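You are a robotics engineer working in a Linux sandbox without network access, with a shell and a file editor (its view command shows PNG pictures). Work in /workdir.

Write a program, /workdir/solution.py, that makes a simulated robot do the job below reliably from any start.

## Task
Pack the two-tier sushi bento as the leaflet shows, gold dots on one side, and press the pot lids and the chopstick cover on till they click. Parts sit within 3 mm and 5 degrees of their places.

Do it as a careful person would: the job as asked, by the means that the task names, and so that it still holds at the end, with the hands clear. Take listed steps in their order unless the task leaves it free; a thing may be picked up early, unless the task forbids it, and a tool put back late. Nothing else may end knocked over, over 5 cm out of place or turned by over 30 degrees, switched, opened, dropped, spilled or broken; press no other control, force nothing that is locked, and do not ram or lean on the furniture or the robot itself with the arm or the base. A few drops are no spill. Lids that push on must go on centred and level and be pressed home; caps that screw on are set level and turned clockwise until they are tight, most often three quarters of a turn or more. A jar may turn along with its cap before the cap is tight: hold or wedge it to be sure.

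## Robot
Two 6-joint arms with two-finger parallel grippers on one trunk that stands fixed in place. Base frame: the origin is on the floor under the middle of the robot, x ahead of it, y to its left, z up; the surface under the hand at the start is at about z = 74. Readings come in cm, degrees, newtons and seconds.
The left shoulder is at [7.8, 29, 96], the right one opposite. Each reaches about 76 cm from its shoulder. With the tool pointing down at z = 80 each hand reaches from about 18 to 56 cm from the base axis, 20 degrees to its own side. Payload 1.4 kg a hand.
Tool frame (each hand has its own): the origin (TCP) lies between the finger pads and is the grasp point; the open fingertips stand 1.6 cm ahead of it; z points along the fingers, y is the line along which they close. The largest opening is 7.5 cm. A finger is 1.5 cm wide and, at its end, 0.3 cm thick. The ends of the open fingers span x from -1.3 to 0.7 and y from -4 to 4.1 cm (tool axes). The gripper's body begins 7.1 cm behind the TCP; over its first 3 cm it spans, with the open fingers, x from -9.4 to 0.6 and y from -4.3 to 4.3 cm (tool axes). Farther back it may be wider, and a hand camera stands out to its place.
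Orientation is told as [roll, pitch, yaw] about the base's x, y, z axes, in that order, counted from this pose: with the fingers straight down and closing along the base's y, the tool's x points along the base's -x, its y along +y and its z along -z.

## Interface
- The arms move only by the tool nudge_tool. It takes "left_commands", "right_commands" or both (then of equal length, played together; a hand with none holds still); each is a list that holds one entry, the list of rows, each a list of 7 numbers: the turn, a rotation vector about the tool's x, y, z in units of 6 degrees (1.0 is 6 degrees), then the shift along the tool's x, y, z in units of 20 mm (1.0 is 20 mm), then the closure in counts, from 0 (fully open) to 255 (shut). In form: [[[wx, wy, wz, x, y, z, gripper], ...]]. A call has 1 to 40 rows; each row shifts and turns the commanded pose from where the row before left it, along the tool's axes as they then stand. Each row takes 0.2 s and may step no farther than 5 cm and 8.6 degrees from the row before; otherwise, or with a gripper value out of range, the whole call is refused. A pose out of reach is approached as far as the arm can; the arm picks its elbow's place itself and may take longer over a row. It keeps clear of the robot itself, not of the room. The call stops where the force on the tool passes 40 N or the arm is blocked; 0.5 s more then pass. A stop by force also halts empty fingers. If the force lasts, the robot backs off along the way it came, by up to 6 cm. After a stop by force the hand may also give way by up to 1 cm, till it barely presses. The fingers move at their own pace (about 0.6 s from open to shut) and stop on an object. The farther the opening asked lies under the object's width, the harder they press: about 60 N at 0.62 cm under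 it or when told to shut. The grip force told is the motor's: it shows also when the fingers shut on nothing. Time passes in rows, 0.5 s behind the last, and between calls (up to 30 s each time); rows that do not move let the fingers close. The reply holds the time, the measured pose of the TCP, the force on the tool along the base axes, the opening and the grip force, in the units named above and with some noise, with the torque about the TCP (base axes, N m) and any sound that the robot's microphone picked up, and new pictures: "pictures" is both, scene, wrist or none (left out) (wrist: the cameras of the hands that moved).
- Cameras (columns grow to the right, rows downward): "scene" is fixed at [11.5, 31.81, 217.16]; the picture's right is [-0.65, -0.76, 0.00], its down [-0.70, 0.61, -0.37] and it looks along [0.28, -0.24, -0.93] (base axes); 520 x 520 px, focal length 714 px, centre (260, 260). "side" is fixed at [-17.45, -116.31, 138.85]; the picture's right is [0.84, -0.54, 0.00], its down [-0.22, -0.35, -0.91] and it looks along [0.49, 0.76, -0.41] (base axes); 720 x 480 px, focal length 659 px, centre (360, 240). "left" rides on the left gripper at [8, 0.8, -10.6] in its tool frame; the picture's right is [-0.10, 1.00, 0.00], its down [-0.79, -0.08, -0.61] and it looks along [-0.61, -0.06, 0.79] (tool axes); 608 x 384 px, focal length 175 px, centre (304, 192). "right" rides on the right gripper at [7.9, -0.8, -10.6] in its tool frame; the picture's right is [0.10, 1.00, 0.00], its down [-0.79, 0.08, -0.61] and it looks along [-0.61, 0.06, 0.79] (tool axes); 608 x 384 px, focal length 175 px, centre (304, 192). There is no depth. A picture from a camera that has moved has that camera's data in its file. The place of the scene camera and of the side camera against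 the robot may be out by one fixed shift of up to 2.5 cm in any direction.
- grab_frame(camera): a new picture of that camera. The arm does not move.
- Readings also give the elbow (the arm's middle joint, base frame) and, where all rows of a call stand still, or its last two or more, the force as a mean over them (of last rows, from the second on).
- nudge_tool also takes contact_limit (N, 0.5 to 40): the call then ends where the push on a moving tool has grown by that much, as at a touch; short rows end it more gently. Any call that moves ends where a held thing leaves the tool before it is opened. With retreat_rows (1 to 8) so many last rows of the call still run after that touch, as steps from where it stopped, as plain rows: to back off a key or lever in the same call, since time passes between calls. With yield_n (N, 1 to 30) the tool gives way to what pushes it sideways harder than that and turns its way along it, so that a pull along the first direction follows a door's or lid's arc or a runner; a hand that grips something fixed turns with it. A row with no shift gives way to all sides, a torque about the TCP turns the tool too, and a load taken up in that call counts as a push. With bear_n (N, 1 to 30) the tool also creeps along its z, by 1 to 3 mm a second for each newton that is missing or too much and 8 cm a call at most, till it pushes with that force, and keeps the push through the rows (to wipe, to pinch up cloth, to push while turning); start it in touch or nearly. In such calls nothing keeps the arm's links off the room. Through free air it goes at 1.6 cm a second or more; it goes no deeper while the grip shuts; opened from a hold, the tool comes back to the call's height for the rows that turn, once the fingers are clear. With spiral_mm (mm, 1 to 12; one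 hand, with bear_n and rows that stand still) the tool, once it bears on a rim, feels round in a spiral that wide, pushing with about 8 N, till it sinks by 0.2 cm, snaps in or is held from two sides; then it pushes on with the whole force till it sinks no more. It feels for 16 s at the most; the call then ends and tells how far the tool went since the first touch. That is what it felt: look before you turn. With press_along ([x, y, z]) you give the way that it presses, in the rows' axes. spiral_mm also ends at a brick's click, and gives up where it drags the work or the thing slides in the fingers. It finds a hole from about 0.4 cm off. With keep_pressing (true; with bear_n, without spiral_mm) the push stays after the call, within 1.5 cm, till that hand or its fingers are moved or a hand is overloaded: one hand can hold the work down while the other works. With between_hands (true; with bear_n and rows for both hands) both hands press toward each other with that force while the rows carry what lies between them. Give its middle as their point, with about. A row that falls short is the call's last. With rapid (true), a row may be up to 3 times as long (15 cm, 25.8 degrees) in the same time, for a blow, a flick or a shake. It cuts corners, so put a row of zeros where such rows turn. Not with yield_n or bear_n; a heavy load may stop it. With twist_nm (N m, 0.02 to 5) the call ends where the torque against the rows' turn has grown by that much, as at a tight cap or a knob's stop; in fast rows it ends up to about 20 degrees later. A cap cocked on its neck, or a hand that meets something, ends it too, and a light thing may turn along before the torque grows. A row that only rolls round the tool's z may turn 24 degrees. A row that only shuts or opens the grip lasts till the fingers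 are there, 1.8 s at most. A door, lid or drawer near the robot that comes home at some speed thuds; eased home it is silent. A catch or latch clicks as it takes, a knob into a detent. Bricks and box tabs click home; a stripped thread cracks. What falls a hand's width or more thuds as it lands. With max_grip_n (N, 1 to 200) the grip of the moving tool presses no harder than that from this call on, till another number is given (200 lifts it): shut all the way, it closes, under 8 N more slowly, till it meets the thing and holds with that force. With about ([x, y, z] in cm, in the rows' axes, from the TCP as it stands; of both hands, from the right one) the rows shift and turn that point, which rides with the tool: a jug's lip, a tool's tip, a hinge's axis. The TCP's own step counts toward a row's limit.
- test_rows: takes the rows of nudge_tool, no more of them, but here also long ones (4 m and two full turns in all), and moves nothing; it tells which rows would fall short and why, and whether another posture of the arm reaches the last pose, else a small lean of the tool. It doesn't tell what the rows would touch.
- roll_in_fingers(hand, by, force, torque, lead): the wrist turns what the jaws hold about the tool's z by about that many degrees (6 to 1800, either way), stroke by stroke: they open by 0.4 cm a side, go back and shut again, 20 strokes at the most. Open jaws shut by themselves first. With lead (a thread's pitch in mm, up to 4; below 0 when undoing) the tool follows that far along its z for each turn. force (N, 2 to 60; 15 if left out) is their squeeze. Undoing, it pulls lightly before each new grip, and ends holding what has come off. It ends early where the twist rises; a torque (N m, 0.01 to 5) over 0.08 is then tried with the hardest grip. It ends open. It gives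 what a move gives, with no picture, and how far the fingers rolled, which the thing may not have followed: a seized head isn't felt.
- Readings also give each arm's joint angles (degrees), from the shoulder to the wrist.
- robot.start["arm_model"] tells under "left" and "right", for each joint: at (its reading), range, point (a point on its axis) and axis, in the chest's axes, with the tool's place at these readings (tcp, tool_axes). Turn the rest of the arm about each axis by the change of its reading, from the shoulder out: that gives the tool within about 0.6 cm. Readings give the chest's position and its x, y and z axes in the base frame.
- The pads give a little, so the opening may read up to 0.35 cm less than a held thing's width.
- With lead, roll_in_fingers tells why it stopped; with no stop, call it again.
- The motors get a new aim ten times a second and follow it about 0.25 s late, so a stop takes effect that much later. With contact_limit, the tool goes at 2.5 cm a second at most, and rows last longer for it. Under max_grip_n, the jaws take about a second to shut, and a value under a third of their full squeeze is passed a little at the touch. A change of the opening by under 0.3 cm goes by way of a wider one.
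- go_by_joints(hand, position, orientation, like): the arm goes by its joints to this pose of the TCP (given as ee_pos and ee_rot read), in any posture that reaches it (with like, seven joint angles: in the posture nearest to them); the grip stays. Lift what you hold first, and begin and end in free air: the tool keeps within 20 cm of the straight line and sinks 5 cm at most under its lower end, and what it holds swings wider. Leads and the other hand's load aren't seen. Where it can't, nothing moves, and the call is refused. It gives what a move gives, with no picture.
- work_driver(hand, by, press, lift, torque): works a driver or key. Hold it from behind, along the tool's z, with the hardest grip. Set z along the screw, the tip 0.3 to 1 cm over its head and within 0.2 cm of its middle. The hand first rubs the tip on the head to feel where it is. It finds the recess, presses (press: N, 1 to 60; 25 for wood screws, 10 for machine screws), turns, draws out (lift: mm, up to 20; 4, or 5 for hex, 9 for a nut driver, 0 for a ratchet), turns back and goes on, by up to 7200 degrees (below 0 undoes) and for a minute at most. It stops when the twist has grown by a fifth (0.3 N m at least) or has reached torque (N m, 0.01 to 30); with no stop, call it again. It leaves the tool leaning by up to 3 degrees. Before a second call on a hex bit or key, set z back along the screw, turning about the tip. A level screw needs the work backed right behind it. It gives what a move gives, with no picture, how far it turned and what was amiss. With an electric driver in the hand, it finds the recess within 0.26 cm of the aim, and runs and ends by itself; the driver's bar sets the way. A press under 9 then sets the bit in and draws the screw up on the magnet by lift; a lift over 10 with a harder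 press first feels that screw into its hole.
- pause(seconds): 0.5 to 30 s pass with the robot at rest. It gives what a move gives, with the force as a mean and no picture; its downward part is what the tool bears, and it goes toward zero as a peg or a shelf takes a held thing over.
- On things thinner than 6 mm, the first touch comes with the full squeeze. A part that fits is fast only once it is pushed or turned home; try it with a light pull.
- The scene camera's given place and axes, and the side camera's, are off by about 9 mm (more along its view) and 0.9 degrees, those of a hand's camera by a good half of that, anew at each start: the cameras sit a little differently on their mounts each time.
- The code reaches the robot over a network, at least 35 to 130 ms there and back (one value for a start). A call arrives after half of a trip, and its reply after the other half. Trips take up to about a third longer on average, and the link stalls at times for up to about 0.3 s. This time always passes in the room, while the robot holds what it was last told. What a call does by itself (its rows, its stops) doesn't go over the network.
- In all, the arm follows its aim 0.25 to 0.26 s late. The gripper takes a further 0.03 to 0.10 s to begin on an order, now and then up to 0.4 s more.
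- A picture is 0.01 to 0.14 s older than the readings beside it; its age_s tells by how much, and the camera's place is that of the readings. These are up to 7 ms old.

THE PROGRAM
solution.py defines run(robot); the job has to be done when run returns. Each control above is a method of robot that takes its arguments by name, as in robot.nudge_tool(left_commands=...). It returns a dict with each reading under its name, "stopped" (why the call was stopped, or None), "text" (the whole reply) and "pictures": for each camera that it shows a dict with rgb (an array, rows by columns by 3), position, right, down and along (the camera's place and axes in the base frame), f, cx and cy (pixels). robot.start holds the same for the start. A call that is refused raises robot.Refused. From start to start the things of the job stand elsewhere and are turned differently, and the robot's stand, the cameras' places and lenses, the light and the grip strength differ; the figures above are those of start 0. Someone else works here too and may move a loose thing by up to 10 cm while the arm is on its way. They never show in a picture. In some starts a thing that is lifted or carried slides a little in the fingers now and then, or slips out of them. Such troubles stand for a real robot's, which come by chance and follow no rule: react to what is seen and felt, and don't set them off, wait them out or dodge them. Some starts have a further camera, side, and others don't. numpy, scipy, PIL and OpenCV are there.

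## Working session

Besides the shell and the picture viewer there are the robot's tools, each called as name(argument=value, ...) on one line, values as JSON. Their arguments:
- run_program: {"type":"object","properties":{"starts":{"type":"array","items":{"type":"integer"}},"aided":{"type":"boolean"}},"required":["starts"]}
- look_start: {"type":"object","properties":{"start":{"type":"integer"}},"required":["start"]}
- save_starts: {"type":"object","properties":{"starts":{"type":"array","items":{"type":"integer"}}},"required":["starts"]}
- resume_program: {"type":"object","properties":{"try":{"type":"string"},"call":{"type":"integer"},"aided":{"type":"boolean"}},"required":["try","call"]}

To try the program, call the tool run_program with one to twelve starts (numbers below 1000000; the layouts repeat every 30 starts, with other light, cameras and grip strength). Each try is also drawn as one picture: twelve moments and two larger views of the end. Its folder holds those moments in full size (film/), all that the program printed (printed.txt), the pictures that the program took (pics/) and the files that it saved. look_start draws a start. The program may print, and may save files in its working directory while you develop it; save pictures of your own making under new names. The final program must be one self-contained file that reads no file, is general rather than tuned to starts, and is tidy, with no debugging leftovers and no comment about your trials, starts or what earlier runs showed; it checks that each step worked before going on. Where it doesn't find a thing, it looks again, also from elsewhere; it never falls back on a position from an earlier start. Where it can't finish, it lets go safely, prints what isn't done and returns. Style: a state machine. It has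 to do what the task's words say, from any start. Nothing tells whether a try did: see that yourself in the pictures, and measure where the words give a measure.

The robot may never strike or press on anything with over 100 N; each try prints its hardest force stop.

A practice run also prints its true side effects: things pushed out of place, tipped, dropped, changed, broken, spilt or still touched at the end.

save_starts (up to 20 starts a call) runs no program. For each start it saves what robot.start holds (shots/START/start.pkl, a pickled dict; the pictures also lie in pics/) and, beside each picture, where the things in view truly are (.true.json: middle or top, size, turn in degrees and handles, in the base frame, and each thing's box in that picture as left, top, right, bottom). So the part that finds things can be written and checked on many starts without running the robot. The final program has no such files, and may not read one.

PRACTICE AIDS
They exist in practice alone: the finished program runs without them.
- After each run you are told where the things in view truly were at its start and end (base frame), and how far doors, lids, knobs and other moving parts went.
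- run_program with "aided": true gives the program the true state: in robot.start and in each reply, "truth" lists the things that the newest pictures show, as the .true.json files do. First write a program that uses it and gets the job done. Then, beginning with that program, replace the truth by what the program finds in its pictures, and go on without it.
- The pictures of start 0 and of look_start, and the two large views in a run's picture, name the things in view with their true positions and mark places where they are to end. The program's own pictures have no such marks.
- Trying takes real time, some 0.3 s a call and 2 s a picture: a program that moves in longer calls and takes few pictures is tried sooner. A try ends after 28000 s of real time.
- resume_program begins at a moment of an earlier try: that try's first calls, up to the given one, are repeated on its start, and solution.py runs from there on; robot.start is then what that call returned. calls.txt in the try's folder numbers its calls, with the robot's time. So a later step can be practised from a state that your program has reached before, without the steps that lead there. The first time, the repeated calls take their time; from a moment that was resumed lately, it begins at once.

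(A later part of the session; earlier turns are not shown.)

```bash
cd /workdir && cat m/g_space.py
```

```text
# -------------------------------------------------------------------------------- the work space

SHELF_BOX = box((-20, 16), (-45, 45), (TABLE, 88))
SHELF = Body([SHELF_BOX])
WHOLE_TABLE = np.array([16.0, -95.0]), np.array([90.0, 50.0])
NEIGHBOURS = np.array([step for step in product((-1, 0, 1), repeat=2) if any(step)])
SWEEP = [(26, -65), (44, -66), (60, -55), (28, -35), (48, -25), (28, -5), (46, 0), (64, 5), (28, 20), (48, 22)]


class Workspace:
    """The table with its parts, the arms and the cameras: looks, finds things and finds ways."""

    def __init__(self, robot):
        self.robot, self.model = robot, Model()
        self.arms = self.right, self.left = Arm(robot, self.model, 'right'), Arm(robot, self.model, 'left')
        picture = robot.start['pictures']['scene']
        self.overhead = Node(self.model, None, camera_pose(picture), spread(1.8, 2.0, 1.0, 1.0))
        self.overhead_gain = colour_gain([picture])
        self.scene, self.extent, self.racks, self.recent = None, None, [], []
        self.mistakes, self.bad_spots, self.bad_poses = [], [], []

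    # Room to move

    def gaps(self, body, pose, reach, ignore=(), hollows=True):
        """The gaps, up to reach, between a body at this pose and the things about it, with or
        without their hollows, and its height over the table."""
        corners = place(pose, body.corners)
        low, high = corners.min(0) - reach, corners.max(0) + reach
        gaps = [SHELF.gap(body, pose, reach)]
        for part in self.model.parts:
            at, margin = part.world(), 1.5 if part.kind is LEAFLET else 0.0
            near = (np.maximum(low - at[:3, 3], at[:3, 3] - high) < part.kind.radius + part.kind.height).all()
            if near and part not in ignore and not isinstance(part.parent, Tool):
                other = part.kind.body if hollows else part.kind.hull
                gaps.append(other.gap(body, inverse(at) @ pose, reach + margin) - margin)
        return np.array(gaps), low[2] + reach - TABLE

    def room(self, arm, pose, reach):
        """How much room, up to reach, the hand and what it holds have with the tool at this pose.
        The height over the table counts half, as unknown things may lie there."""
        bodies = [(hand_body(round(max(arm.width, arm.opening), 1)), pose)]
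        if arm.held:
            bodies.append((arm.held.kind.hull, pose @ arm.held.pose))
        gaps = [self.gaps(body, at, reach, hollows=False) for body, at in bodies]
        return min(min(between.min(), (above - 0.6) / 2) for between, above in gaps)

    def hover(self, arm, pose, least=3.0):
        """The lowest pose above this one that has room all round."""
        for height in np.arange(least, 14, 0.5):
            if self.room(arm, shift(z=height) @ pose, 1.4) >= 1.3:
                break
        return shift(z=height) @ pose

    def lift(self, arm):
        """Takes the hand straight up till it has room."""
        if self.room(arm, arm.pose(), 1.2) < 1.1:
            arm.slide(self.hover(arm, arm.pose(), 0.5), 0.7)

    def route(self, arm, end):
        """Joint angles by way of which the arm gets through free air to these. The farther it is
        from the start and from the end, the more room it keeps."""
        start = arm.tool.angles
        ends = [arm.tool.pose_at(q) for q in (start, end)]
        rooms = [self.room(arm, pose, 3.0) - 0.3 for pose in ends]

        def free(q, growth):
            pose = arm.tool.pose_at(q)
            needs = [room + growth * (miss(pose, near)[0] + miss(pose, near)[2] / 8) for room, near in zip(rooms, ends)]
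            return self.room(arm, pose, 2.6) >= min(2.5, *needs)

        for growth, pull, rise in product((0.3, 0.0), (0, 15, 30), (0, 2, 4, 7, 10, 14, 18)):
            height = min(pose[2, 3] for pose in ends) + rise
            above = [within_range(arm.tool.angles_for(shift(z=max(height - pose[2, 3], 0)) @ pose)) for pose in ends]
            middle = within_range((above[0] + above[1]) / 2 + pull * np.array([0, -1, 1.2, -0.2, 0, 0]))
            way = [start, above[0], middle, above[1], end]
            between = (q for a, b in zip(way, way[1:]) for q in np.linspace(a, b, 2 + int(np.abs(b - a).max() / 2))[1:])
            if all(free(q, growth) for q in between):
                log('  route', growth, pull, rise)  #D
                return way[1:]
        raise Trouble(f'no free way for the {arm.side} arm')

    def other(self, arm):
        return self.left if arm is self.right else self.right

    def go(self, arm, angles):
        self.lift(arm)
        arm.swing(self.route(arm, within_range(angles)))

    def travel(self, arm, pose):
        self.park(self.other(arm))
        self.go(arm, arm.tool.angles_for(pose))

    def park(self, arm, angles=None):
        angles = REST[arm.side] if angles is None else angles
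        if np.abs(arm.tool.angles - angles).max() > 5:
            self.go(arm, angles)

    # Looking

    def look(self, arm, *wanted):
        return self.observe(arm, arm.picture(), [part for part in wanted if part])

    def observe(self, arm, picture, wanted):
        """Corrects the model by the parts near a hand's camera, the wanted ones first. Tells for
        each of those what track tells."""
        view, model = arm.view(picture), self.model
        for part in {*wanted, *(each.base() for each in wanted)} - {arm.held}:
            model.loosen(part, spread(0.03, 0, 0, 0.2))
        results = [(track_held if part is arm.held else track)(model, view, arm.camera, part) for part in wanted]
        for part in model.parts:
            middle = place(inverse(arm.camera.world()), part.world()[None, :3, 3])[0]
            near = middle[2] > 0 and norm(middle) < 18 + 1.5 * part.kind.radius
            if near and part.kind.outlines and part not in wanted and part is not arm.held:
                notice(model, view, arm.camera, part)
        view.pose = arm.camera.world()
        self.recent = self.recent[-5:] + [view]
        snap(self, view, arm.camera, wanted, results)  #D
        return results

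    def viewpoint(self, arm, point, distance, spin=0.0, side=0.0, heading=None):
        """A pose from which the hand's camera sees a point from about this far; with a heading, from straight above."""
        bearing, best = (arm.bearing(point), 0) if heading is None else (heading, -15)
        farther, tilt = np.array(list(product((0, 3, 6, 10, 15, 22, 30), (0, 12, 24, 36, 48, -8, -15, -30)))).T
        sights = np.array([shift(*(distance + more) * np.array([0.26, 0, -0.97]) + [-8, 0, 10.6]) for more in farther])
        poses = upright(*point, bearing) @ turn('y', -tilt) @ turn('x', side) @ turn('z', spin) @ DOWN @ sights
        costs = farther + ((tilt - best) / 15) ** 2 + strain(arm.tool.angles_for(poses))
        for pose in poses[np.argsort(costs)[:np.isfinite(costs).sum()]]:
            hidden = SHELF_BOX.hides((pose @ arm.camera.pose)[:3, 3], point[None], 2.0)[0] and point[0] > 18
            if not hidden and self.room(arm, pose, 3.0) >= 2.4:
                return pose
        return None

    def nearest_arm(self, point):
        return min(self.arms, key=lambda arm: norm(point[:2] - arm.foot))

    def look_from_above(self):
        for arm in self.arms:
            self.park(arm, ASIDE)
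        picture = self.robot.grab_frame(camera='scene')['pictures']['scene']
        self.scene = View(picture, self.overhead_gain, self.overhead.world())

    def glimpse(self, part):
        """Where a large dark part shows in a new picture from above."""
        self.look_from_above()
        hit = search([self.scene], LID, TABLE, part.world()[:2, 3] - 5, part.world()[:2, 3] + 5)[0]
        return upright(hit.x, hit.y, TABLE, hit.yaw)

    def calibrate(self, arm, part, kinds):
        """Learns an arm's errors, and its camera's mount and colours, from views of a large part;
        they also tell which of these kinds it is."""
        shots, before = [], self.glimpse(part)
        for distance, spin, side in ((27, 0, 0), (25, 30, 8), (22, 70, 0), (20, 15, -10), (23, -30, 8), (21, -70, 0),
                                     (19, -15, -8), (25, 0, 15)):
            pose = self.viewpoint(arm, part.world()[:3, 3] + 2 * UP, distance, spin, side)
            if pose is not None:
                self.travel(arm, pose)
                shots.append((arm.picture(), arm.reply))
        if len(shots) < 4:
            raise Trouble(f'the {arm.side} camera cannot get near the {part}')
        aside, _, turned = miss(nearest_turn(180, self.glimpse(part), before), before)
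        if aside > 0.7 or turned > 5:
            raise Trouble(f'the {part} has been moved')
        self.learn(arm, part, kinds, shots)

    def learn(self, arm, part, kinds, shots):
        self.model.loosen(part, spread(3, 0, 0, 5))
        pictures, latest = [picture for picture, _ in shots], arm.reply
        arm.gain = colour_gain(pictures)
        if not fit_fingers(self.model, pictures, arm.gain, arm.camera, arm.width):
            raise Trouble(f'the {arm.side} camera does not see its fingers')
        results = {kind: [] for kind in kinds}
        for picture, reply in shots:
            arm.take(reply)
            for part.kind in kinds:
                results[part.kind].append(measure(self.model, arm.view(picture), arm.camera, part))
        scores = {kind: np.mean([fit.share / (1 + surprise / 25) for fit, surprise in results[kind]]) for kind in kinds}
        part.kind = max(kinds, key=scores.get)
        log('scores', arm.side, [(kind.name, round(score, 2)) for kind, score in scores.items()])  #D
        if scores[part.kind] < 0.4:
            raise Trouble(f'the {arm.side} camera does not make out the {part}')
        steps = np.array([fit.step for fit, _ in results[part.kind]]) / spread(1, 1, 3, 3)
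        for k in np.argsort(norm(steps - np.median(steps, 0))):
            arm.take(shots[k][1])
            view = arm.view(pictures[k])
            track(self.model, view, arm.camera, part)
            view.pose = arm.camera.world()
            self.recent = self.recent[-7:] + [view]
            snap(self, view, arm.camera, [part], [])  #D
        arm.take(latest)
        log('errors', arm.side, arm.tool.errors)  #D

    # Finding things

    def candidates(self, kind, views, count=1):
        """The best places for a part of this kind in what the known parts leave free of the views."""
        self.scene.pose = self.overhead.world()
        yaws = np.arange(-125, -54, 2.5) if kind is LEAFLET else np.arange(0, 180, 3) if kind.radius > 6 else None
        low, high = WHOLE_TABLE[0] + 0.7 * kind.radius, WHOLE_TABLE[1] - (0, 1.5 * kind.radius)
        return search([view.without(self.model.parts) for view in views], kind, rest_height(kind), low, high, yaws, count)

    def add(self, kind, hit):
        log('found', kind.name, np.array(hit))  #D
        return Part(self.model, kind, upright(hit.x, hit.y, rest_height(kind), hit.yaw),
                    rest_spread(kind) + spread(2.5 if kind.large else 0.2, 0, 0, 0))

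    def register(self, part):
        """Corrects the overhead camera and a large part by each other."""
        track(self.model, self.scene, self.overhead, part)

    def lose(self, part):
        self.model.parts.remove(part)

    def find(self, kind, count, views):
        """Adds up to so many parts of a kind to the model."""
        return [self.add(kind, hit) for hit in self.candidates(kind, views, count) if hit.score > 0.15]

    def confirm(self, part):
        """Makes sure of a part by a close look, or else takes it out of the model."""
        try:
            found = self.identify(part)
        except Trouble:
            found = False
        if not found:
            self.mistakes.append(part.kind)
            self.lose(part)
        return found

    def spot(self, part, reach):
        """Whether a small part shows from above within reach of its place; it is then taken to lie where it shows."""
        x, y, z = part.world()[:3, 3]
        floor = z if z > TABLE + 2 else rest_height(part.kind)
        hit = search([self.scene], part.kind, floor, (x - reach, y - reach), (x + reach, y + reach))[0]
        if hit.score > 0.1:
            part.put(None, upright(hit.x, hit.y, floor, hit.yaw), rest_spread(part.kind))
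        return hit.score > 0.1

    def refresh(self, kinds):
        """Brings the model up to date from above; kinds lists the parts that should lie about."""
        self.look_from_above()
        for part in [part for part in self.model.parts if part.parent is None and part.kind.outlines]:
            if part.kind.large:
                self.register(part)
            elif part.kind is not CHOPSTICK and not self.spot(part, 1.2):
                self.lose(part)
        self.complete(kinds)

    def complete(self, kinds):
        """Adds the parts of these kinds that the model lacks and that show from above, unless that view has misled twice."""
        for kind in sorted(dict.fromkeys(kinds), key=lambda kind: kind is CHOPSTICK):
            lacking = kinds.count(kind) - sum(part.kind is kind for part in self.model.parts)
            if lacking > 0 and self.mistakes.count(kind) < 2:
                self.find(kind, lacking, [self.scene])

    def sweep(self):
        """Gives views of the whole table: one from above, then some through the hands' cameras."""
        self.look_from_above()
        yield self.scene
        for point in np.c_[SWEEP, np.full(len(SWEEP), TABLE)]:
            arm = self.nearest_arm(point)
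            pose = self.viewpoint(arm, point, 26)
            if pose is not None:
                self.travel(arm, pose)
                self.look(arm)
                yield self.recent[-1]

    def seek(self, kind):
        """Searches the table for one more part of a kind, and makes sure of it by a close look."""
        hits, wrong = [hit for view in self.sweep() for hit in self.candidates(kind, [view], 2)], []
        for hit in sorted(hits, reverse=True):
            if hit.score > 0.15 and len(wrong) < 6 and all(math.dist(hit[1:3], spot) > 2 for spot in wrong):
                part = self.add(kind, hit)
                if self.confirm(part):
                    return part
                wrong.append(hit[1:3])
        return None

    def oversee(self, part, host):
        """Looks into a tier from over its middle, so that its whole rim shows, and tells whether a part is seen in it."""
        point = (host.world() @ shift(z=host.kind.height))[:3, 3]
        arm = self.nearest_arm(point)
        self.lift(arm)
        arm.opening = WIDEST
        pose = self.viewpoint(arm, point, 17, heading=wrap(yaw_of(host.world()) + 90, 180))
        if pose is None:
            return self.identify(part, host)
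        self.travel(arm, pose)
        return self.look(arm, host, part)[1] or self.identify(part, host)

    def identify(self, part, host=None):
        """Takes a close look at a part, and from other sides if it is not made out or to tell which way round it lies."""
        misses = 0
        for side, spin in ((0, 0), (1, 0), (-1, 0), (1, 40), (-1, -40), (1, -40), (-1, 40)):
            point = place(part.world(), np.array([[0, side * part.kind.radius, part.kind.height / 2]]))[0]
            arm = self.nearest_arm(point)
            self.lift(arm)
            if not arm.held:
                arm.opening = WIDEST
            pose = self.viewpoint(arm, point, 15 + part.kind.height, spin)
            if pose is None:
                continue
            self.travel(arm, pose)
            seen = self.look(arm, host, part)[-1]
            misses += seen is False
            if misses > (2 if part.kind is DIVIDER else 1):
                return False
            if seen and (part.facing > 0.9 or not (part.kind.mark or part.kind is CHOPSTICK)):
                return True
        return False

    def plans(self):
        """The corners of each part on a map of the table, which has two cells to the cm."""
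        return {part: ((place(part.world(), part.kind.body.corners)[:, :2] - WHOLE_TABLE[0]) * 2).astype(np.int32)
                for part in self.model.parts}

    def chart(self):
        """Notes how far the table is known to go, and where the racks stand, which are of its colour."""
        plans = self.plans()
        self.extent = cv2.convexHull(np.vstack(list(plans.values())))
        racked = ([plan for part, plan in plans.items() if part.kind is kind] for kind in (DIVIDER, CHOPSTICK))
        self.racks = [cv2.convexHull(np.vstack(group)) for group in racked if group]

    def bare_table(self, part):
        """A map of where the table is bare but for this part."""
        xs, ys = (np.arange(a, b, 0.5, np.float32) for a, b in zip(*WHOLE_TABLE))
        bare = ground_map([self.scene], BARE, [TABLE], xs, ys)[0]
        bare = (cv2.medianBlur(bare, 3) > 0.5).astype(np.uint8)
        for rack in self.racks:
            cv2.fillConvexPoly(bare, rack, 0)
            cv2.polylines(bare, [rack], True, 0, 6)
        for other, plan in self.plans().items():
            cv2.fillConvexPoly(bare, cv2.convexHull(plan), int(other is part))
        return bare

    def free_spots(self, part, seat):
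        """Poses on bare table in which a part can be set down on its way to a seat, if possible
        with bare table behind them for a low hand, and away from the spots that have given trouble."""
        self.look_from_above()
        bare = self.bare_table(part)
        inside = cv2.fillConvexPoly(np.zeros_like(bare), self.extent, 1)
        room, clear = (cv2.distanceTransform(area, cv2.DIST_L2, 5) / 2 for area in (bare * inside, bare))
        grid = WHOLE_TABLE[0] + np.stack(np.indices(bare.shape)[::-1], -1) / 2
        feet = [self.nearest_arm(pose[:3, 3]).foot for pose in (part.world(), seat)]
        cost = np.maximum(*(np.abs(norm(grid - foot) - 42) for foot in feet)) + 4 * np.maximum(part.kind.radius + 3 - room, 0)
        back = (feet[0] - grid) / norm(feet[0] - grid)[..., None]
        for behind in (12, 16):
            cost += 3 * np.maximum(4 - sample(clear, (grid + behind * back - WHOLE_TABLE[0]) * 2), 0)
        cost += 5 * np.maximum(norm(grid - feet[0]) - 62, 0)
        for spot in self.bad_spots:
            cost[norm(grid - spot) < 4] = np.inf
        cost[room < part.kind.radius + 0.8] = np.inf
        spots = []
        for _ in range(5):
            spot = grid.reshape(-1, 2)[cost.argmin()]
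            if np.isfinite(cost.min()):
                spots += [upright(*spot, TABLE, yaw) for yaw in np.arange(0, part.kind.period or 1, 30)]
            cost[norm(grid - spot) < 5] = np.inf
        return spots

    # Holding

    def take_hold(self, arm, part, grasp):
        """Fixes a part to a hand whose fingers have shut on it and so have centred it."""
        part.spin(yaw_of(inverse(part.world()) @ nearest_turn(part.kind.period, part.world(), arm.pose() @ inverse(grasp.pose))))
        self.model.hand_over(part, arm.tool)
        part.pose = pose_of(step_of(part.pose @ grasp.pose) * [1, 0, 1, 0, 1, 0]) @ inverse(grasp.pose)
        self.model.loosen(part, spread(0.06, 0.06, 1.5, 1.5))
        arm.held = part

    def let_go(self, arm, host):
        """Opens the fingers as far as there is room, and takes them straight up."""
        part = arm.held
        arm.ease()
        if host:
            self.model.hand_over(part, host)
            self.model.loosen(part, spread(0.15, 0.1, 1.5, 2))
            arm.held = None
        else:
            self.drop(arm, rest_height(part.kind), rest_spread(part.kind))
        for opening in np.minimum(arm.width + np.array([2.0, 1.6, 1.2, 0.8]), WIDEST):
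            if self.gaps(hand_body(round(opening, 1)), arm.pose(), 0.5, (part,))[0].min() > 0.35:
                break
        arm.open(opening)
        arm.rise(2.0)
        self.lift(arm)

    def drop(self, arm, floor, sigma):
        """Takes a part that has left the fingers to lie somewhere under them, at about this height."""
        part, arm.held = arm.held, None
        pose = part.world()
        part.put(None, upright(*pose[:2, 3], floor, yaw_of(pose)), sigma)

    # Planning

    def poke(self, arm, point):
        """The steepest pose in easy reach that has the fingertips at this point."""
        pitches = np.array([8, 15, 22, 30, 38, 46])
        tools = upright(*point, arm.bearing(point)) @ turn('y', -pitches) @ DOWN @ shift(z=-FINGERTIP)
        return tools[np.argmin(strain(arm.tool.angles_for(shift(z=2) @ tools)) + (pitches / 20) ** 2)]

    def distrust(self, arm, tools):
        """An extra cost for those poses of a tool that are like ones that have given trouble."""
        return sum(3.0 * (norm(tools[:, :3, 3] - pose[:3, 3]) < 2.5) * (np.abs(tools - pose)[:, :3, :3].max((1, 2)) < 0.3)
                   for side, pose in self.bad_poses if side == arm.side)

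    def effort(self, arm, part, pose, grasp, spare, limit=np.inf):
        """The least cost, and the tool's pose for it, of holding a part so at this pose, in any
        turn that leaves the part as it is. spare is how much wider than the part the fingers open."""
        tools = pose @ part.kind.turns @ grasp.pose
        costs = (strain(arm.tool.angles_for(tools)) + strain(arm.tool.angles_for(shift(z=5.0) @ tools))) / 2
        costs += self.distrust(arm, tools)
        ignore = () if np.allclose(pose, part.world()) and not grasp.rough else (part,)
        best = limit, None
        for k in np.argsort(costs):
            if costs[k] >= best[0]:
                break
            tool = shift(z=spare / 2 * abs(tools[k, 2, 1])) @ tools[k]
            gaps, above = self.gaps(hand_body(round(min(grasp.width + spare, WIDEST), 1)), tool, 0.6, ignore)
            cost = costs[k] + 4 * np.square(1 - gaps / 0.6).sum()
            if gaps.min() > 0.08 and above > (-0.2 if grasp.rough else 0.08) and cost < best[0]:
                best = cost, tools[k]
        return best if best[1] is not None else (np.inf, None)

    def best_grasp(self, arm, part, start, end, final, limit=np.inf):
        """The cost and the grasp with which an arm best takes a part from one pose, or from where it lies, to
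        another. For the final move the hand should be steep, as its camera then sees best where the part goes."""
        best = limit, None
        for grasp in part.kind.grasps:
            cost = grasp.cost
            if final:
                cost += np.inf if grasp.rough else (max(lean_of(grasp.pose @ DOWN) - 15, 0) / 10) ** 2
            for at, held, spare in ((grasp.basis(part) if start is None else start, grasp.reaching(), 1.6), (end, grasp, 0.8)):
                if cost < best[0]:
                    cost += self.effort(arm, part, at, held, spare, best[0] - cost)[0]
            if cost < best[0]:
                best = cost, grasp
        return best if best[1] else (np.inf, None)

    def fingertips_fit(self, arm, part, tool):
        gaps, above = self.gaps(hand_body(0), tool, 0.7, (part,))
        return np.isfinite(strain(arm.tool.angles_for(tool))) and min(gaps.min(), above) > 0.5

    def drag_pose(self, arm, part, point, spare):
        """The tool's pose with its shut fingers at this point on top of a part, and with room to draw back so far."""
        angles = np.array(list(product(range(-60, 61, 15), range(20, 77, 4), range(-90, 91, 30))))
        heading, pitch, spin = angles.T
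        tools = (upright(*point, arm.bearing(point)) @ turn('z', heading) @ turn('y', -pitch) @ turn('z', spin)
                 @ DOWN @ shift(z=-FINGERTIP))
        joints = arm.tool.angles_for(shift(z=1.5) @ tools)
        costs = strain(joints) + (np.maximum(70 - joints[:, 2], 0) / 20) ** 2 + pitch / 40 + self.distrust(arm, tools)
        back = shift(*turn('z', arm.bearing(point))[:3, 0] * -spare)
        for k in np.argsort(costs)[:np.isfinite(costs).sum()]:
            if self.fingertips_fit(arm, part, tools[k]) and self.fingertips_fit(arm, part, back @ tools[k]):
                return tools[k]
        return None

    def drag_way(self, arm, part, tool, steps, final, limit):
        """The cost of the best way, made of these steps, on which the tool can drag a part to where it is
        easy to grasp, or at least a little nearer, and the tool's poses on it."""
        start, bare = part.world(), self.bare_table(part).astype(np.float32)
        tips = (tool @ shift(z=FINGERTIP))[:3, 3]
        queue, seen, best = [(0.0, (0, 0, 0), 0, [])], set(), (limit, None)
        while queue and queue[0][0] < best[0]:
            cost, way, _, tools = heappop(queue)
            if way in seen:
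                continue
            seen.add(way)
            pose = shift(*way) @ start
            at = upright(*tips + way, arm.bearing(tips + way) - arm.bearing(tips)) @ shift(*-tips) @ tool
            if tools:
                if self.gaps(part.kind.hull, pose, 0.6, (part,))[0].min() < 0.5 or not self.fingertips_fit(arm, part, at):
                    continue
                gain = math.dist(start[:2, 3], arm.foot) - math.dist(pose[:2, 3], arm.foot)
                total = cost + min(self.best_grasp(arm, part, pose, pose, final, best[0] - cost)[0], 50 - 4 * min(gain, 3))
                best = (total, tools + [at]) if total < best[0] else best
            for step in steps:
                edges = place(shift(*step) @ pose, part.kind.body.points)[:, :2]
                cluttered = 2 - 2 * sample(bare, (edges[None] - WHOLE_TABLE[0]) * 2).mean()
                rate = cluttered + (0.25 if part.kind.large else 0.5)
                heappush(queue, (cost + norm(step) * rate, tuple(way + step), len(seen), tools + [at]))
        return best

    def drag_plan(self, arm, part):
        """The tool's poses for dragging a part that is hard to grasp where it lies. A small part would tip
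        over unless it is drawn straight away from the side on which the fingertips lie."""
        pose, best = part.world(), (50.0, None)
        final = part.kind.large or self.best_grasp(arm, part, None, pose, False)[1] is not None
        headings = [yaw_of(pose)] if part.kind.large else arm.bearing(pose[:3, 3]) + np.array([0, -25, 25, -50, 50])
        for spare, spot, heading in product((4, 0) if part.kind.large else (1,), part.kind.spots, headings):
            frame = upright(*pose[:3, 3], heading)
            steps = (2 * NEIGHBOURS if part.kind.large else np.array([[-1, 0]])) @ (frame[:3, :2].T * 64).round() / 64
            tool = self.drag_pose(arm, part, (frame @ shift(*spot))[:3, 3] + 0.3 * UP, spare)
            if tool is not None:
                cost, tools = self.drag_way(arm, part, tool, steps, final, best[0])
                best = (cost - 2, tools) if tools else best
        if best[1] is None:
            raise Trouble(f'the {part} is out of reach')
        return best[1]
```

```bash
cd /workdir && cat m/b_parts.py
```

```text
# ---------------------------------------------------------------------------------------- parts

# An outline is a solid whose silhouette shows these colours inside, between two heights; a picture's
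# edges may lie off it by about so many pixels. With facing, it shows to that side only.
Outline = namedtuple('Outline', 'solid colours low high bias facing', defaults=(-99, 99, 0.2, None))
# A patch is a piece of a part's ground plan, less a hole, that shows these colours at these
# heights (or, if not wanted, does not). Out of sight, it counts as much as its credit.
Patch = namedtuple('Patch', 'colours heights area hole wanted credit', defaults=(None, True, 0.0))
# A mark is some points that show these colours, unless the part is turned round; they face this way.
Mark = namedtuple('Mark', 'colours points facing')

WIDEST, FINGERTIP = 7.5, 1.6
# The hand's pitch, and how far it leans aside to keep clear of something as it takes a part.
SLANTS = [(pitch, 0) for pitch in (15, 5, 25, -5, 33, 40, 46, 50, -15, -25, -35)] + [(5, -7), (5, 7), (5, -12), (5, 12)]


class Grasp(namedtuple('Grasp', 'pose width cost rough lean', defaults=(False, 0))):
    """The tool's pose in the frame of the held part, the part's width there and how unwelcome the grasp
    is. A rough one only serves to bring the part nearer."""

    def reaching(self):
        """The grasp as it is before the fingers shut and right the part."""
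        return self._replace(pose=self.pose @ turn('x', self.lean))

    def basis(self, part):
        """The pose of a part that the grasp goes by: a rough one takes a leaning part as if it stood level."""
        pose, half = part.world(), part.kind.height / 2
        return upright(*(pose @ shift(z=half))[:3, 3], yaw_of(pose)) @ shift(z=-half) if self.rough else pose


def pinches(width, headings, points, cost=0.0):
    """The grasps with the fingertips 1 cm past one of the points, the first of which is the best. The
    hand's heading is across the line along which it closes."""
    return [Grasp(upright(*point, heading) @ turn('y', -pitch) @ DOWN @ shift(z=1 - FINGERTIP), width,
                  cost + 0.08 * math.dist(point, points[0]) ** 2 + ((pitch - 12) / 28) ** 2 + abs(lean), False, lean)
            for point in points for heading in headings for pitch, lean in SLANTS]


def stretch(width, tips, pitch, cost, spin=0, swivel=0):
    """A rough grasp with the hand held low and its fingertips at this point, for the end of the arm's reach."""
    pose = shift(*tips) @ turn('y', -pitch) @ turn('z', spin) @ turn('y', swivel) @ DOWN @ shift(z=-FINGERTIP)
    return Grasp(pose, width, cost, True)


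def round_grasps(width, height):
    far = [(0.5, 1.15, 52, 3), (0.4, 1.6, 55, 4)]
    return pinches(width, [0], [(0, 0, height)]) + [stretch(width, (x, 0, z), pitch, cost) for x, z, pitch, cost in far]


class Kind:
    """What a part looks like and how it is held. Its origin is the middle of its underside; period is
    the turn that leaves it as it was, 0 for a round part; squeeze is the grip force for it. The fingertips
    can drag it by the spots on its top; for a small part, their x counts away from the arm."""

    def __init__(self, name, period, blocks, outlines, patches, grasps=(), squeeze=15, mark=None, spots=()):
        self.name, self.period, self.blocks, self.outlines, self.patches = name, period, blocks, outlines, patches
        self.grasps, self.squeeze, self.mark, self.spots = sorted(grasps, key=lambda grasp: grasp.cost), squeeze, mark, spots
        self.body = Body(blocks)
        self.hull = Body([Solid(self.body.corners)])
        self.plan = self.body.corners[ConvexHull(self.body.corners[:, :2]).vertices, :2]
        self.radius, self.height = norm(self.plan).max(), self.body.high[2]
        self.large = self.radius > 9 and np.ptp(self.plan[:, 1]) > 3
        self.turns = turn('z', np.arange(0, 360, period or 15))


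def nearest_turn(period, seat, pose):
    """The seat, turned by whole periods to be as near as may be to the pose."""
    angle = yaw_of(inverse(seat) @ pose)
    return seat @ turn('z', angle - wrap(angle, period) if period else angle)


BLACK, RED, WOOD, BARE = ('black', 'glare'), ('red', 'pink'), ('table', 'bamboo', 'rice'), ('table', 'sheen')
RICE, WRAP = ('rice', 'cream', 'bamboo', 'white'), ('cream', 'rice', 'bamboo', 'carrot', 'avocado')
TIER_PLAN = rounded(rectangle(19.8, 13.3), 0.1, 8)
WALL, FLOOR, FOOT, TIER_HEIGHT = 0.25, 0.4, 0.6, 4.2
SLOT_X, CELL_X, ROW_Y = 3.25, 6.5, 2.8
PLATE_TOP, CRADLE_BED, CRADLE_Y = 1.0, 1.65, 1.15


def plain(colours, plan, heights):
    """The patches of a part of one colour."""
    return [Patch(colours, heights, plan), Patch(colours, heights, rounded(plan, 1.2), rounded(plan, 0.2), False)]


def tier_kind(name, colours, base, slots):
    top, middle = base + TIER_HEIGHT, base + TIER_HEIGHT / 2 + 0.05
    blocks = [prism(rectangle(20, WALL, y=side * (6.75 - WALL / 2)), base, top) for side in (-1, 1)]
    blocks += [prism(rectangle(WALL, 13.5, x=side * (10 - WALL / 2)), base, top) for side in (-1, 1)]
    blocks.append(prism(rectangle(19.3, 12.8), 0, base + FLOOR))
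    blocks += [prism(rectangle(0.9, 0.6, x, y), base, base + 3.2) for x in slots for y in (-6.25, 6.25)]
    side = shift(0, -6.75, middle) @ turn('x', 90)
    outlines = [Outline(prism(rounded(rectangle(19.7, 13.2), 0.1, 8), base, top - 0.08), colours, top - 0.15),
                Outline(moved(prism(circle(0.87), 0, 0.06), side), ('gold',), facing=side[:3, 2])]
    if colours is RED:
        outlines.append(Outline(prism(rounded(rectangle(19.5, 13.0), 0.15, 8), base, top), RED, high=base + 0.1, bias=1.0))
    grasps = []
    for sign in (-1, 1):
        grasps += pinches(WALL, (0, 180), [(x, sign * 6.62, top - 1) for x in (0, -2, 2, -5, 5, -7, 7)])
        grasps += pinches(WALL, (90, 270), [(sign * 9.87, y, top - 1) for y in (0, -2, 2, -4, 4)], 0.5)
    dot = Mark(('gold',), place(side, np.c_[circle(0.4, corners=8), np.zeros(8)]), side[:3, 2])
    return Kind(name, 360, blocks, outlines, plain(colours, TIER_PLAN, (base, top)), grasps, 45, dot)


def lid_kind():
    plate = prism(TIER_PLAN, FOOT, PLATE_TOP)
    blocks = [plate, prism(rectangle(19.3, 12.8), 0, FOOT)]
    for side in (-1, 1):
        blocks.append(prism(rectangle(0.3, 4.0, x=side * 8.9), PLATE_TOP, 2.5))
        blocks += [prism(rectangle(1.4, width, side * 6.0, y), PLATE_TOP, 2.5)
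                   for y, width in ((-1.85, 0.3), (0, 1.2), (1.85, 0.3))]
    grasps = pinches(4.0, [180], [(6.0, 0, 2.2)]) + pinches(0.3, (90, 270), [(8.9, 0, 2.2)], 0.5)
    return Kind('lid', 180, blocks, [Outline(plate, BLACK, PLATE_TOP - 0.1)], plain(BLACK, TIER_PLAN, (PLATE_TOP,)),
                grasps, 45)


def cover_kind():
    plan = rectangle(19, 4.7)
    body = prism(plan, 0, 1.8)
    grasps = pinches(4.7, [0], [(x, 0, 1.5) for x in (0, -2, 2, -4, 4, -6, 6)])
    outlines = [Outline(body, RED, 1.7), Outline(body, RED, high=0.1, bias=0.7)]
    return Kind('chopstick cover', 180, [body], outlines, plain(RED, plan, (0, 1.8)), grasps, 25,
                spots=[(x, y, 1.8) for y in (0, 1.3, -1.3) for x in (-8.4, 8.4)])


def divider_kind():
    plan = rectangle(12.5, 0.3)
    body = prism(plan, 0, 3.1)
    patches = [Patch(('green',), (1.3, 2.7), plan)]
    grasps = pinches(0.3, [0], [(x, 0, 2.4) for x in (0, -2, 2, -4, 4)])
    return Kind('divider', 180, [body], [Outline(body, ('green',), bias=0.7)], patches, grasps, 45)


def maki_kind(filling):
    outlines = [Outline(prism(circle(1.7), 2.64, 2.65), RICE), Outline(prism(circle(1.8), 0, 2.6), ('nori',), high=2.4)]
    patches = [Patch((filling,), (2.6,), circle(0.45)), Patch(RICE, (2.6,), circle(1.5), circle(0.95))]
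    return Kind(filling + ' maki', 0, [prism(circle(1.8, corners=12), 0, 2.6)], outlines, patches,
                round_grasps(3.6, 1.8), 8, spots=[(x, 0, 2.6) for x in (1.3, 0.8, 0.3, -0.2)])


def roll_kind():
    section = circle(1, corners=16) * [1.68, 1.48]
    levels = [(section * scale, side * y) for side in (-1, 1) for y, scale in ((4.2, 1), (4.5, 0.8))]
    body = moved(layers(*levels), shift(z=1.5) @ turn('x', 90))
    grasps = pinches(3.4, [90], [(0, y, 1.6) for y in (0, -1.5, 1.5, -3, 3)])
    for pitch, past, cost in ((20, 0.7, 2), (33, 0.4, 3), (44, 0.12, 5), (53, -0.1, 8)):
        grasps += [stretch(3.3, (past * math.sin(pitch * DEG), y, 1.5 - past * math.cos(pitch * DEG)), pitch,
                           cost + abs(y) / 2 + abs(swivel) / 30, spin, swivel)
                   for y in (0, -2, 2) for spin in (-90, 90) for swivel in (0, -15, 15)]
    return Kind('rice paper roll', 180, [body], [Outline(body, WRAP)], plain(WRAP, rectangle(3.0, 8.6), (1.8,)),
                grasps, 8, spots=[(x, 0, 3.0) for x in (1.6, 0.8, 0.2)])


def ball_kind():
    corners = [[-1.6, -1.5], [1.6, -1.5], [0, 1.5]]
    plan, face, band = rounded(corners, 0.9), rounded(corners, 0.65), rectangle(1.8, 2.0, y=-1.4)
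    body = layers((face, 0), (plan, 0.3), (plan, 2.3), (face, 2.6))
    outlines = [Outline(body, ('rice', 'cream'), 0.5), Outline(prism(band, 2.6, 2.62), ('nori', 'black'))]
    patches = [Patch(('rice', 'cream', 'bamboo'), (2.6,), face, rounded(band, 0.2)),
               Patch(('nori', 'black', 'glare'), (2.6,), rectangle(1.4, 1.5, y=-1.3))]
    grasps = pinches(4.8, (0, 180), [(0, 0, 1.8)])
    for side in (-1, 1):
        grasps += pinches(4.65, (side * 62, side * 62 + 180), [(side * 0.35, -0.84, 1.8)], 0.5)
    return Kind('rice ball', 360, [prism(rounded(corners, 0.9, 8), 0, 2.6)], outlines, patches, grasps, 8,
                spots=[(0.3, 0, 2.6)])


def chopstick_kind():
    plan = np.array([[-8.5, -0.3], [5.6, -0.3], [8.5, -0.13], [8.5, 0.13], [5.6, 0.3], [-8.5, 0.3]])
    grasps = [grasp for z, cost in ((0.95, 0), (1.3, 1.5))
              for grasp in pinches(0.6, (0, 180), [(x, 0, z) for x in (0, -1, 1)], cost)]
    return Kind('chopstick', 360, [prism(plan, 0, 0.6)], [Outline(prism(plan, 0.59, 0.6), WOOD)],
                plain(WOOD, plan, (0.6,)), grasps, 20)


def pot_kind(name, side, top):
    """The sauce is glossy, so that its colour is sure only from above."""
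    plan = circle(1.68)
    outlines = [Outline(prism(plan, 0, 2.2), side, high=2.1), Outline(prism(circle(1.64), 2.18, 2.19), (), bias=0.4)]
    return Kind(name, 0, [prism(circle(1.68, corners=12), 0, 2.2)], outlines, plain(top, plan, (2.2,)),
                round_grasps(3.36, 1.9), spots=[(2.2, 0, 2.2)])


def pot_lid_kind():
    plan = circle(1.95)
    return Kind('pot lid', 0, [prism(circle(1.95, corners=12), 0, 1.1)], [Outline(prism(plan, 0, 1.1), ('white',), 0.5)],
                plain(('white',), plan, (1.1,)), pinches(3.9, [0], [(0, 0, 1.3)]), 25, spots=[(x, 0, 1.1) for x in (0.8, 0, -0.6)])


def leaflet_kind():
    """The leaflet leans back on a prop; only its margins are plain white."""
    def strip(length, width, x, up, colours=('white', 'cream'), **options):
        return Patch(colours, (max(up, 0) * 0.866,), rectangle(length, width, x, up * 0.5 - 7.5), **options)

    body = Solid(np.array([[x, y, z] for x in (-21.3, 21.3) for y, z in ((-7.5, 0), (7.5, 26.5), (9, 0))]))
    patches = [strip(41, 0.5, 0, 0.8), strip(41, 0.5, 0, 29.2, credit=0.6), strip(41, 1.0, 0, -2.5, BARE, credit=0.6)]
    patches += [strip(1.5, 2.0, x, 4, wanted=False) for x in (-23, 23)]
    return Kind('leaflet', 360, [body], [], patches)


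BLACK_TIER = tier_kind('black tier', BLACK, 0, (-SLOT_X, SLOT_X))
RED_TIER = tier_kind('red tier', RED, FOOT, (SLOT_X,))
LID, COVER, DIVIDER, CHOPSTICK, LEAFLET = lid_kind(), cover_kind(), divider_kind(), chopstick_kind(), leaflet_kind()
MAKI = {filling: maki_kind(filling) for filling in ('carrot', 'avocado', 'cabbage')}
ROLL, BALL, POT_LID = roll_kind(), ball_kind(), pot_lid_kind()
FOOD = *MAKI.values(), ROLL, BALL
CHILLI_POT = pot_kind('chilli pot', ('chilli',), RED + ('chilli',))
PEANUT_POT = pot_kind('peanut pot', ('gold',), ('gold',))


# ------------------------------------------------------------------------------------- the hand

# The edges of a finger as its camera sees them, with y counted outward from the gripping face.
FINGER_BACK = np.array([[0.6, 0.26, 1.62], [0.61, 0.75, -1.19], [0.62, 2.2, -4.66]])
FINGER_FACE = np.array([[0.05, 0.02, 1.52], [-0.52, 0.04, 1.52], [-1.75, 0.02, 0.08], [-4.48, 0.21, -2.88]])


@lru_cache(maxsize=None)
def hand_body(opening):
    """The fingers, the gripper, the wrist and the camera, in the tool's frame."""
    sections = [(-0.55, 0.27, 1.6), (-2.9, 0.75, -1.2), (-6.0, 2.2, -4.7), (-8.0, 2.6, -7.0)]
    blocks = []
    for side in (-1, 1):
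        levels = [(rectangle(0.6 - x, thick, (0.6 + x) / 2, side * (opening + thick) / 2), z) for x, thick, z in sections]
        blocks += [layers(*levels[:2]), layers(*levels[1:])]
    half = max(4.3, opening / 2 + 2.6)
    blocks += [box((-9.4, 0.9), (-half, half), (-10.1, -6.9)), prism(circle(3.5, -4.4, corners=6), -17, -10),
               prism(circle(6.5, -4.4, corners=6), -27, -16),
               layers((rectangle(1.6, 4.0, 8.3), -9.9), (rectangle(3.4, 4.0, 8.7), -11.3), (rectangle(11, 4.0, 4.5), -13.6))]
    return Body(blocks)
```

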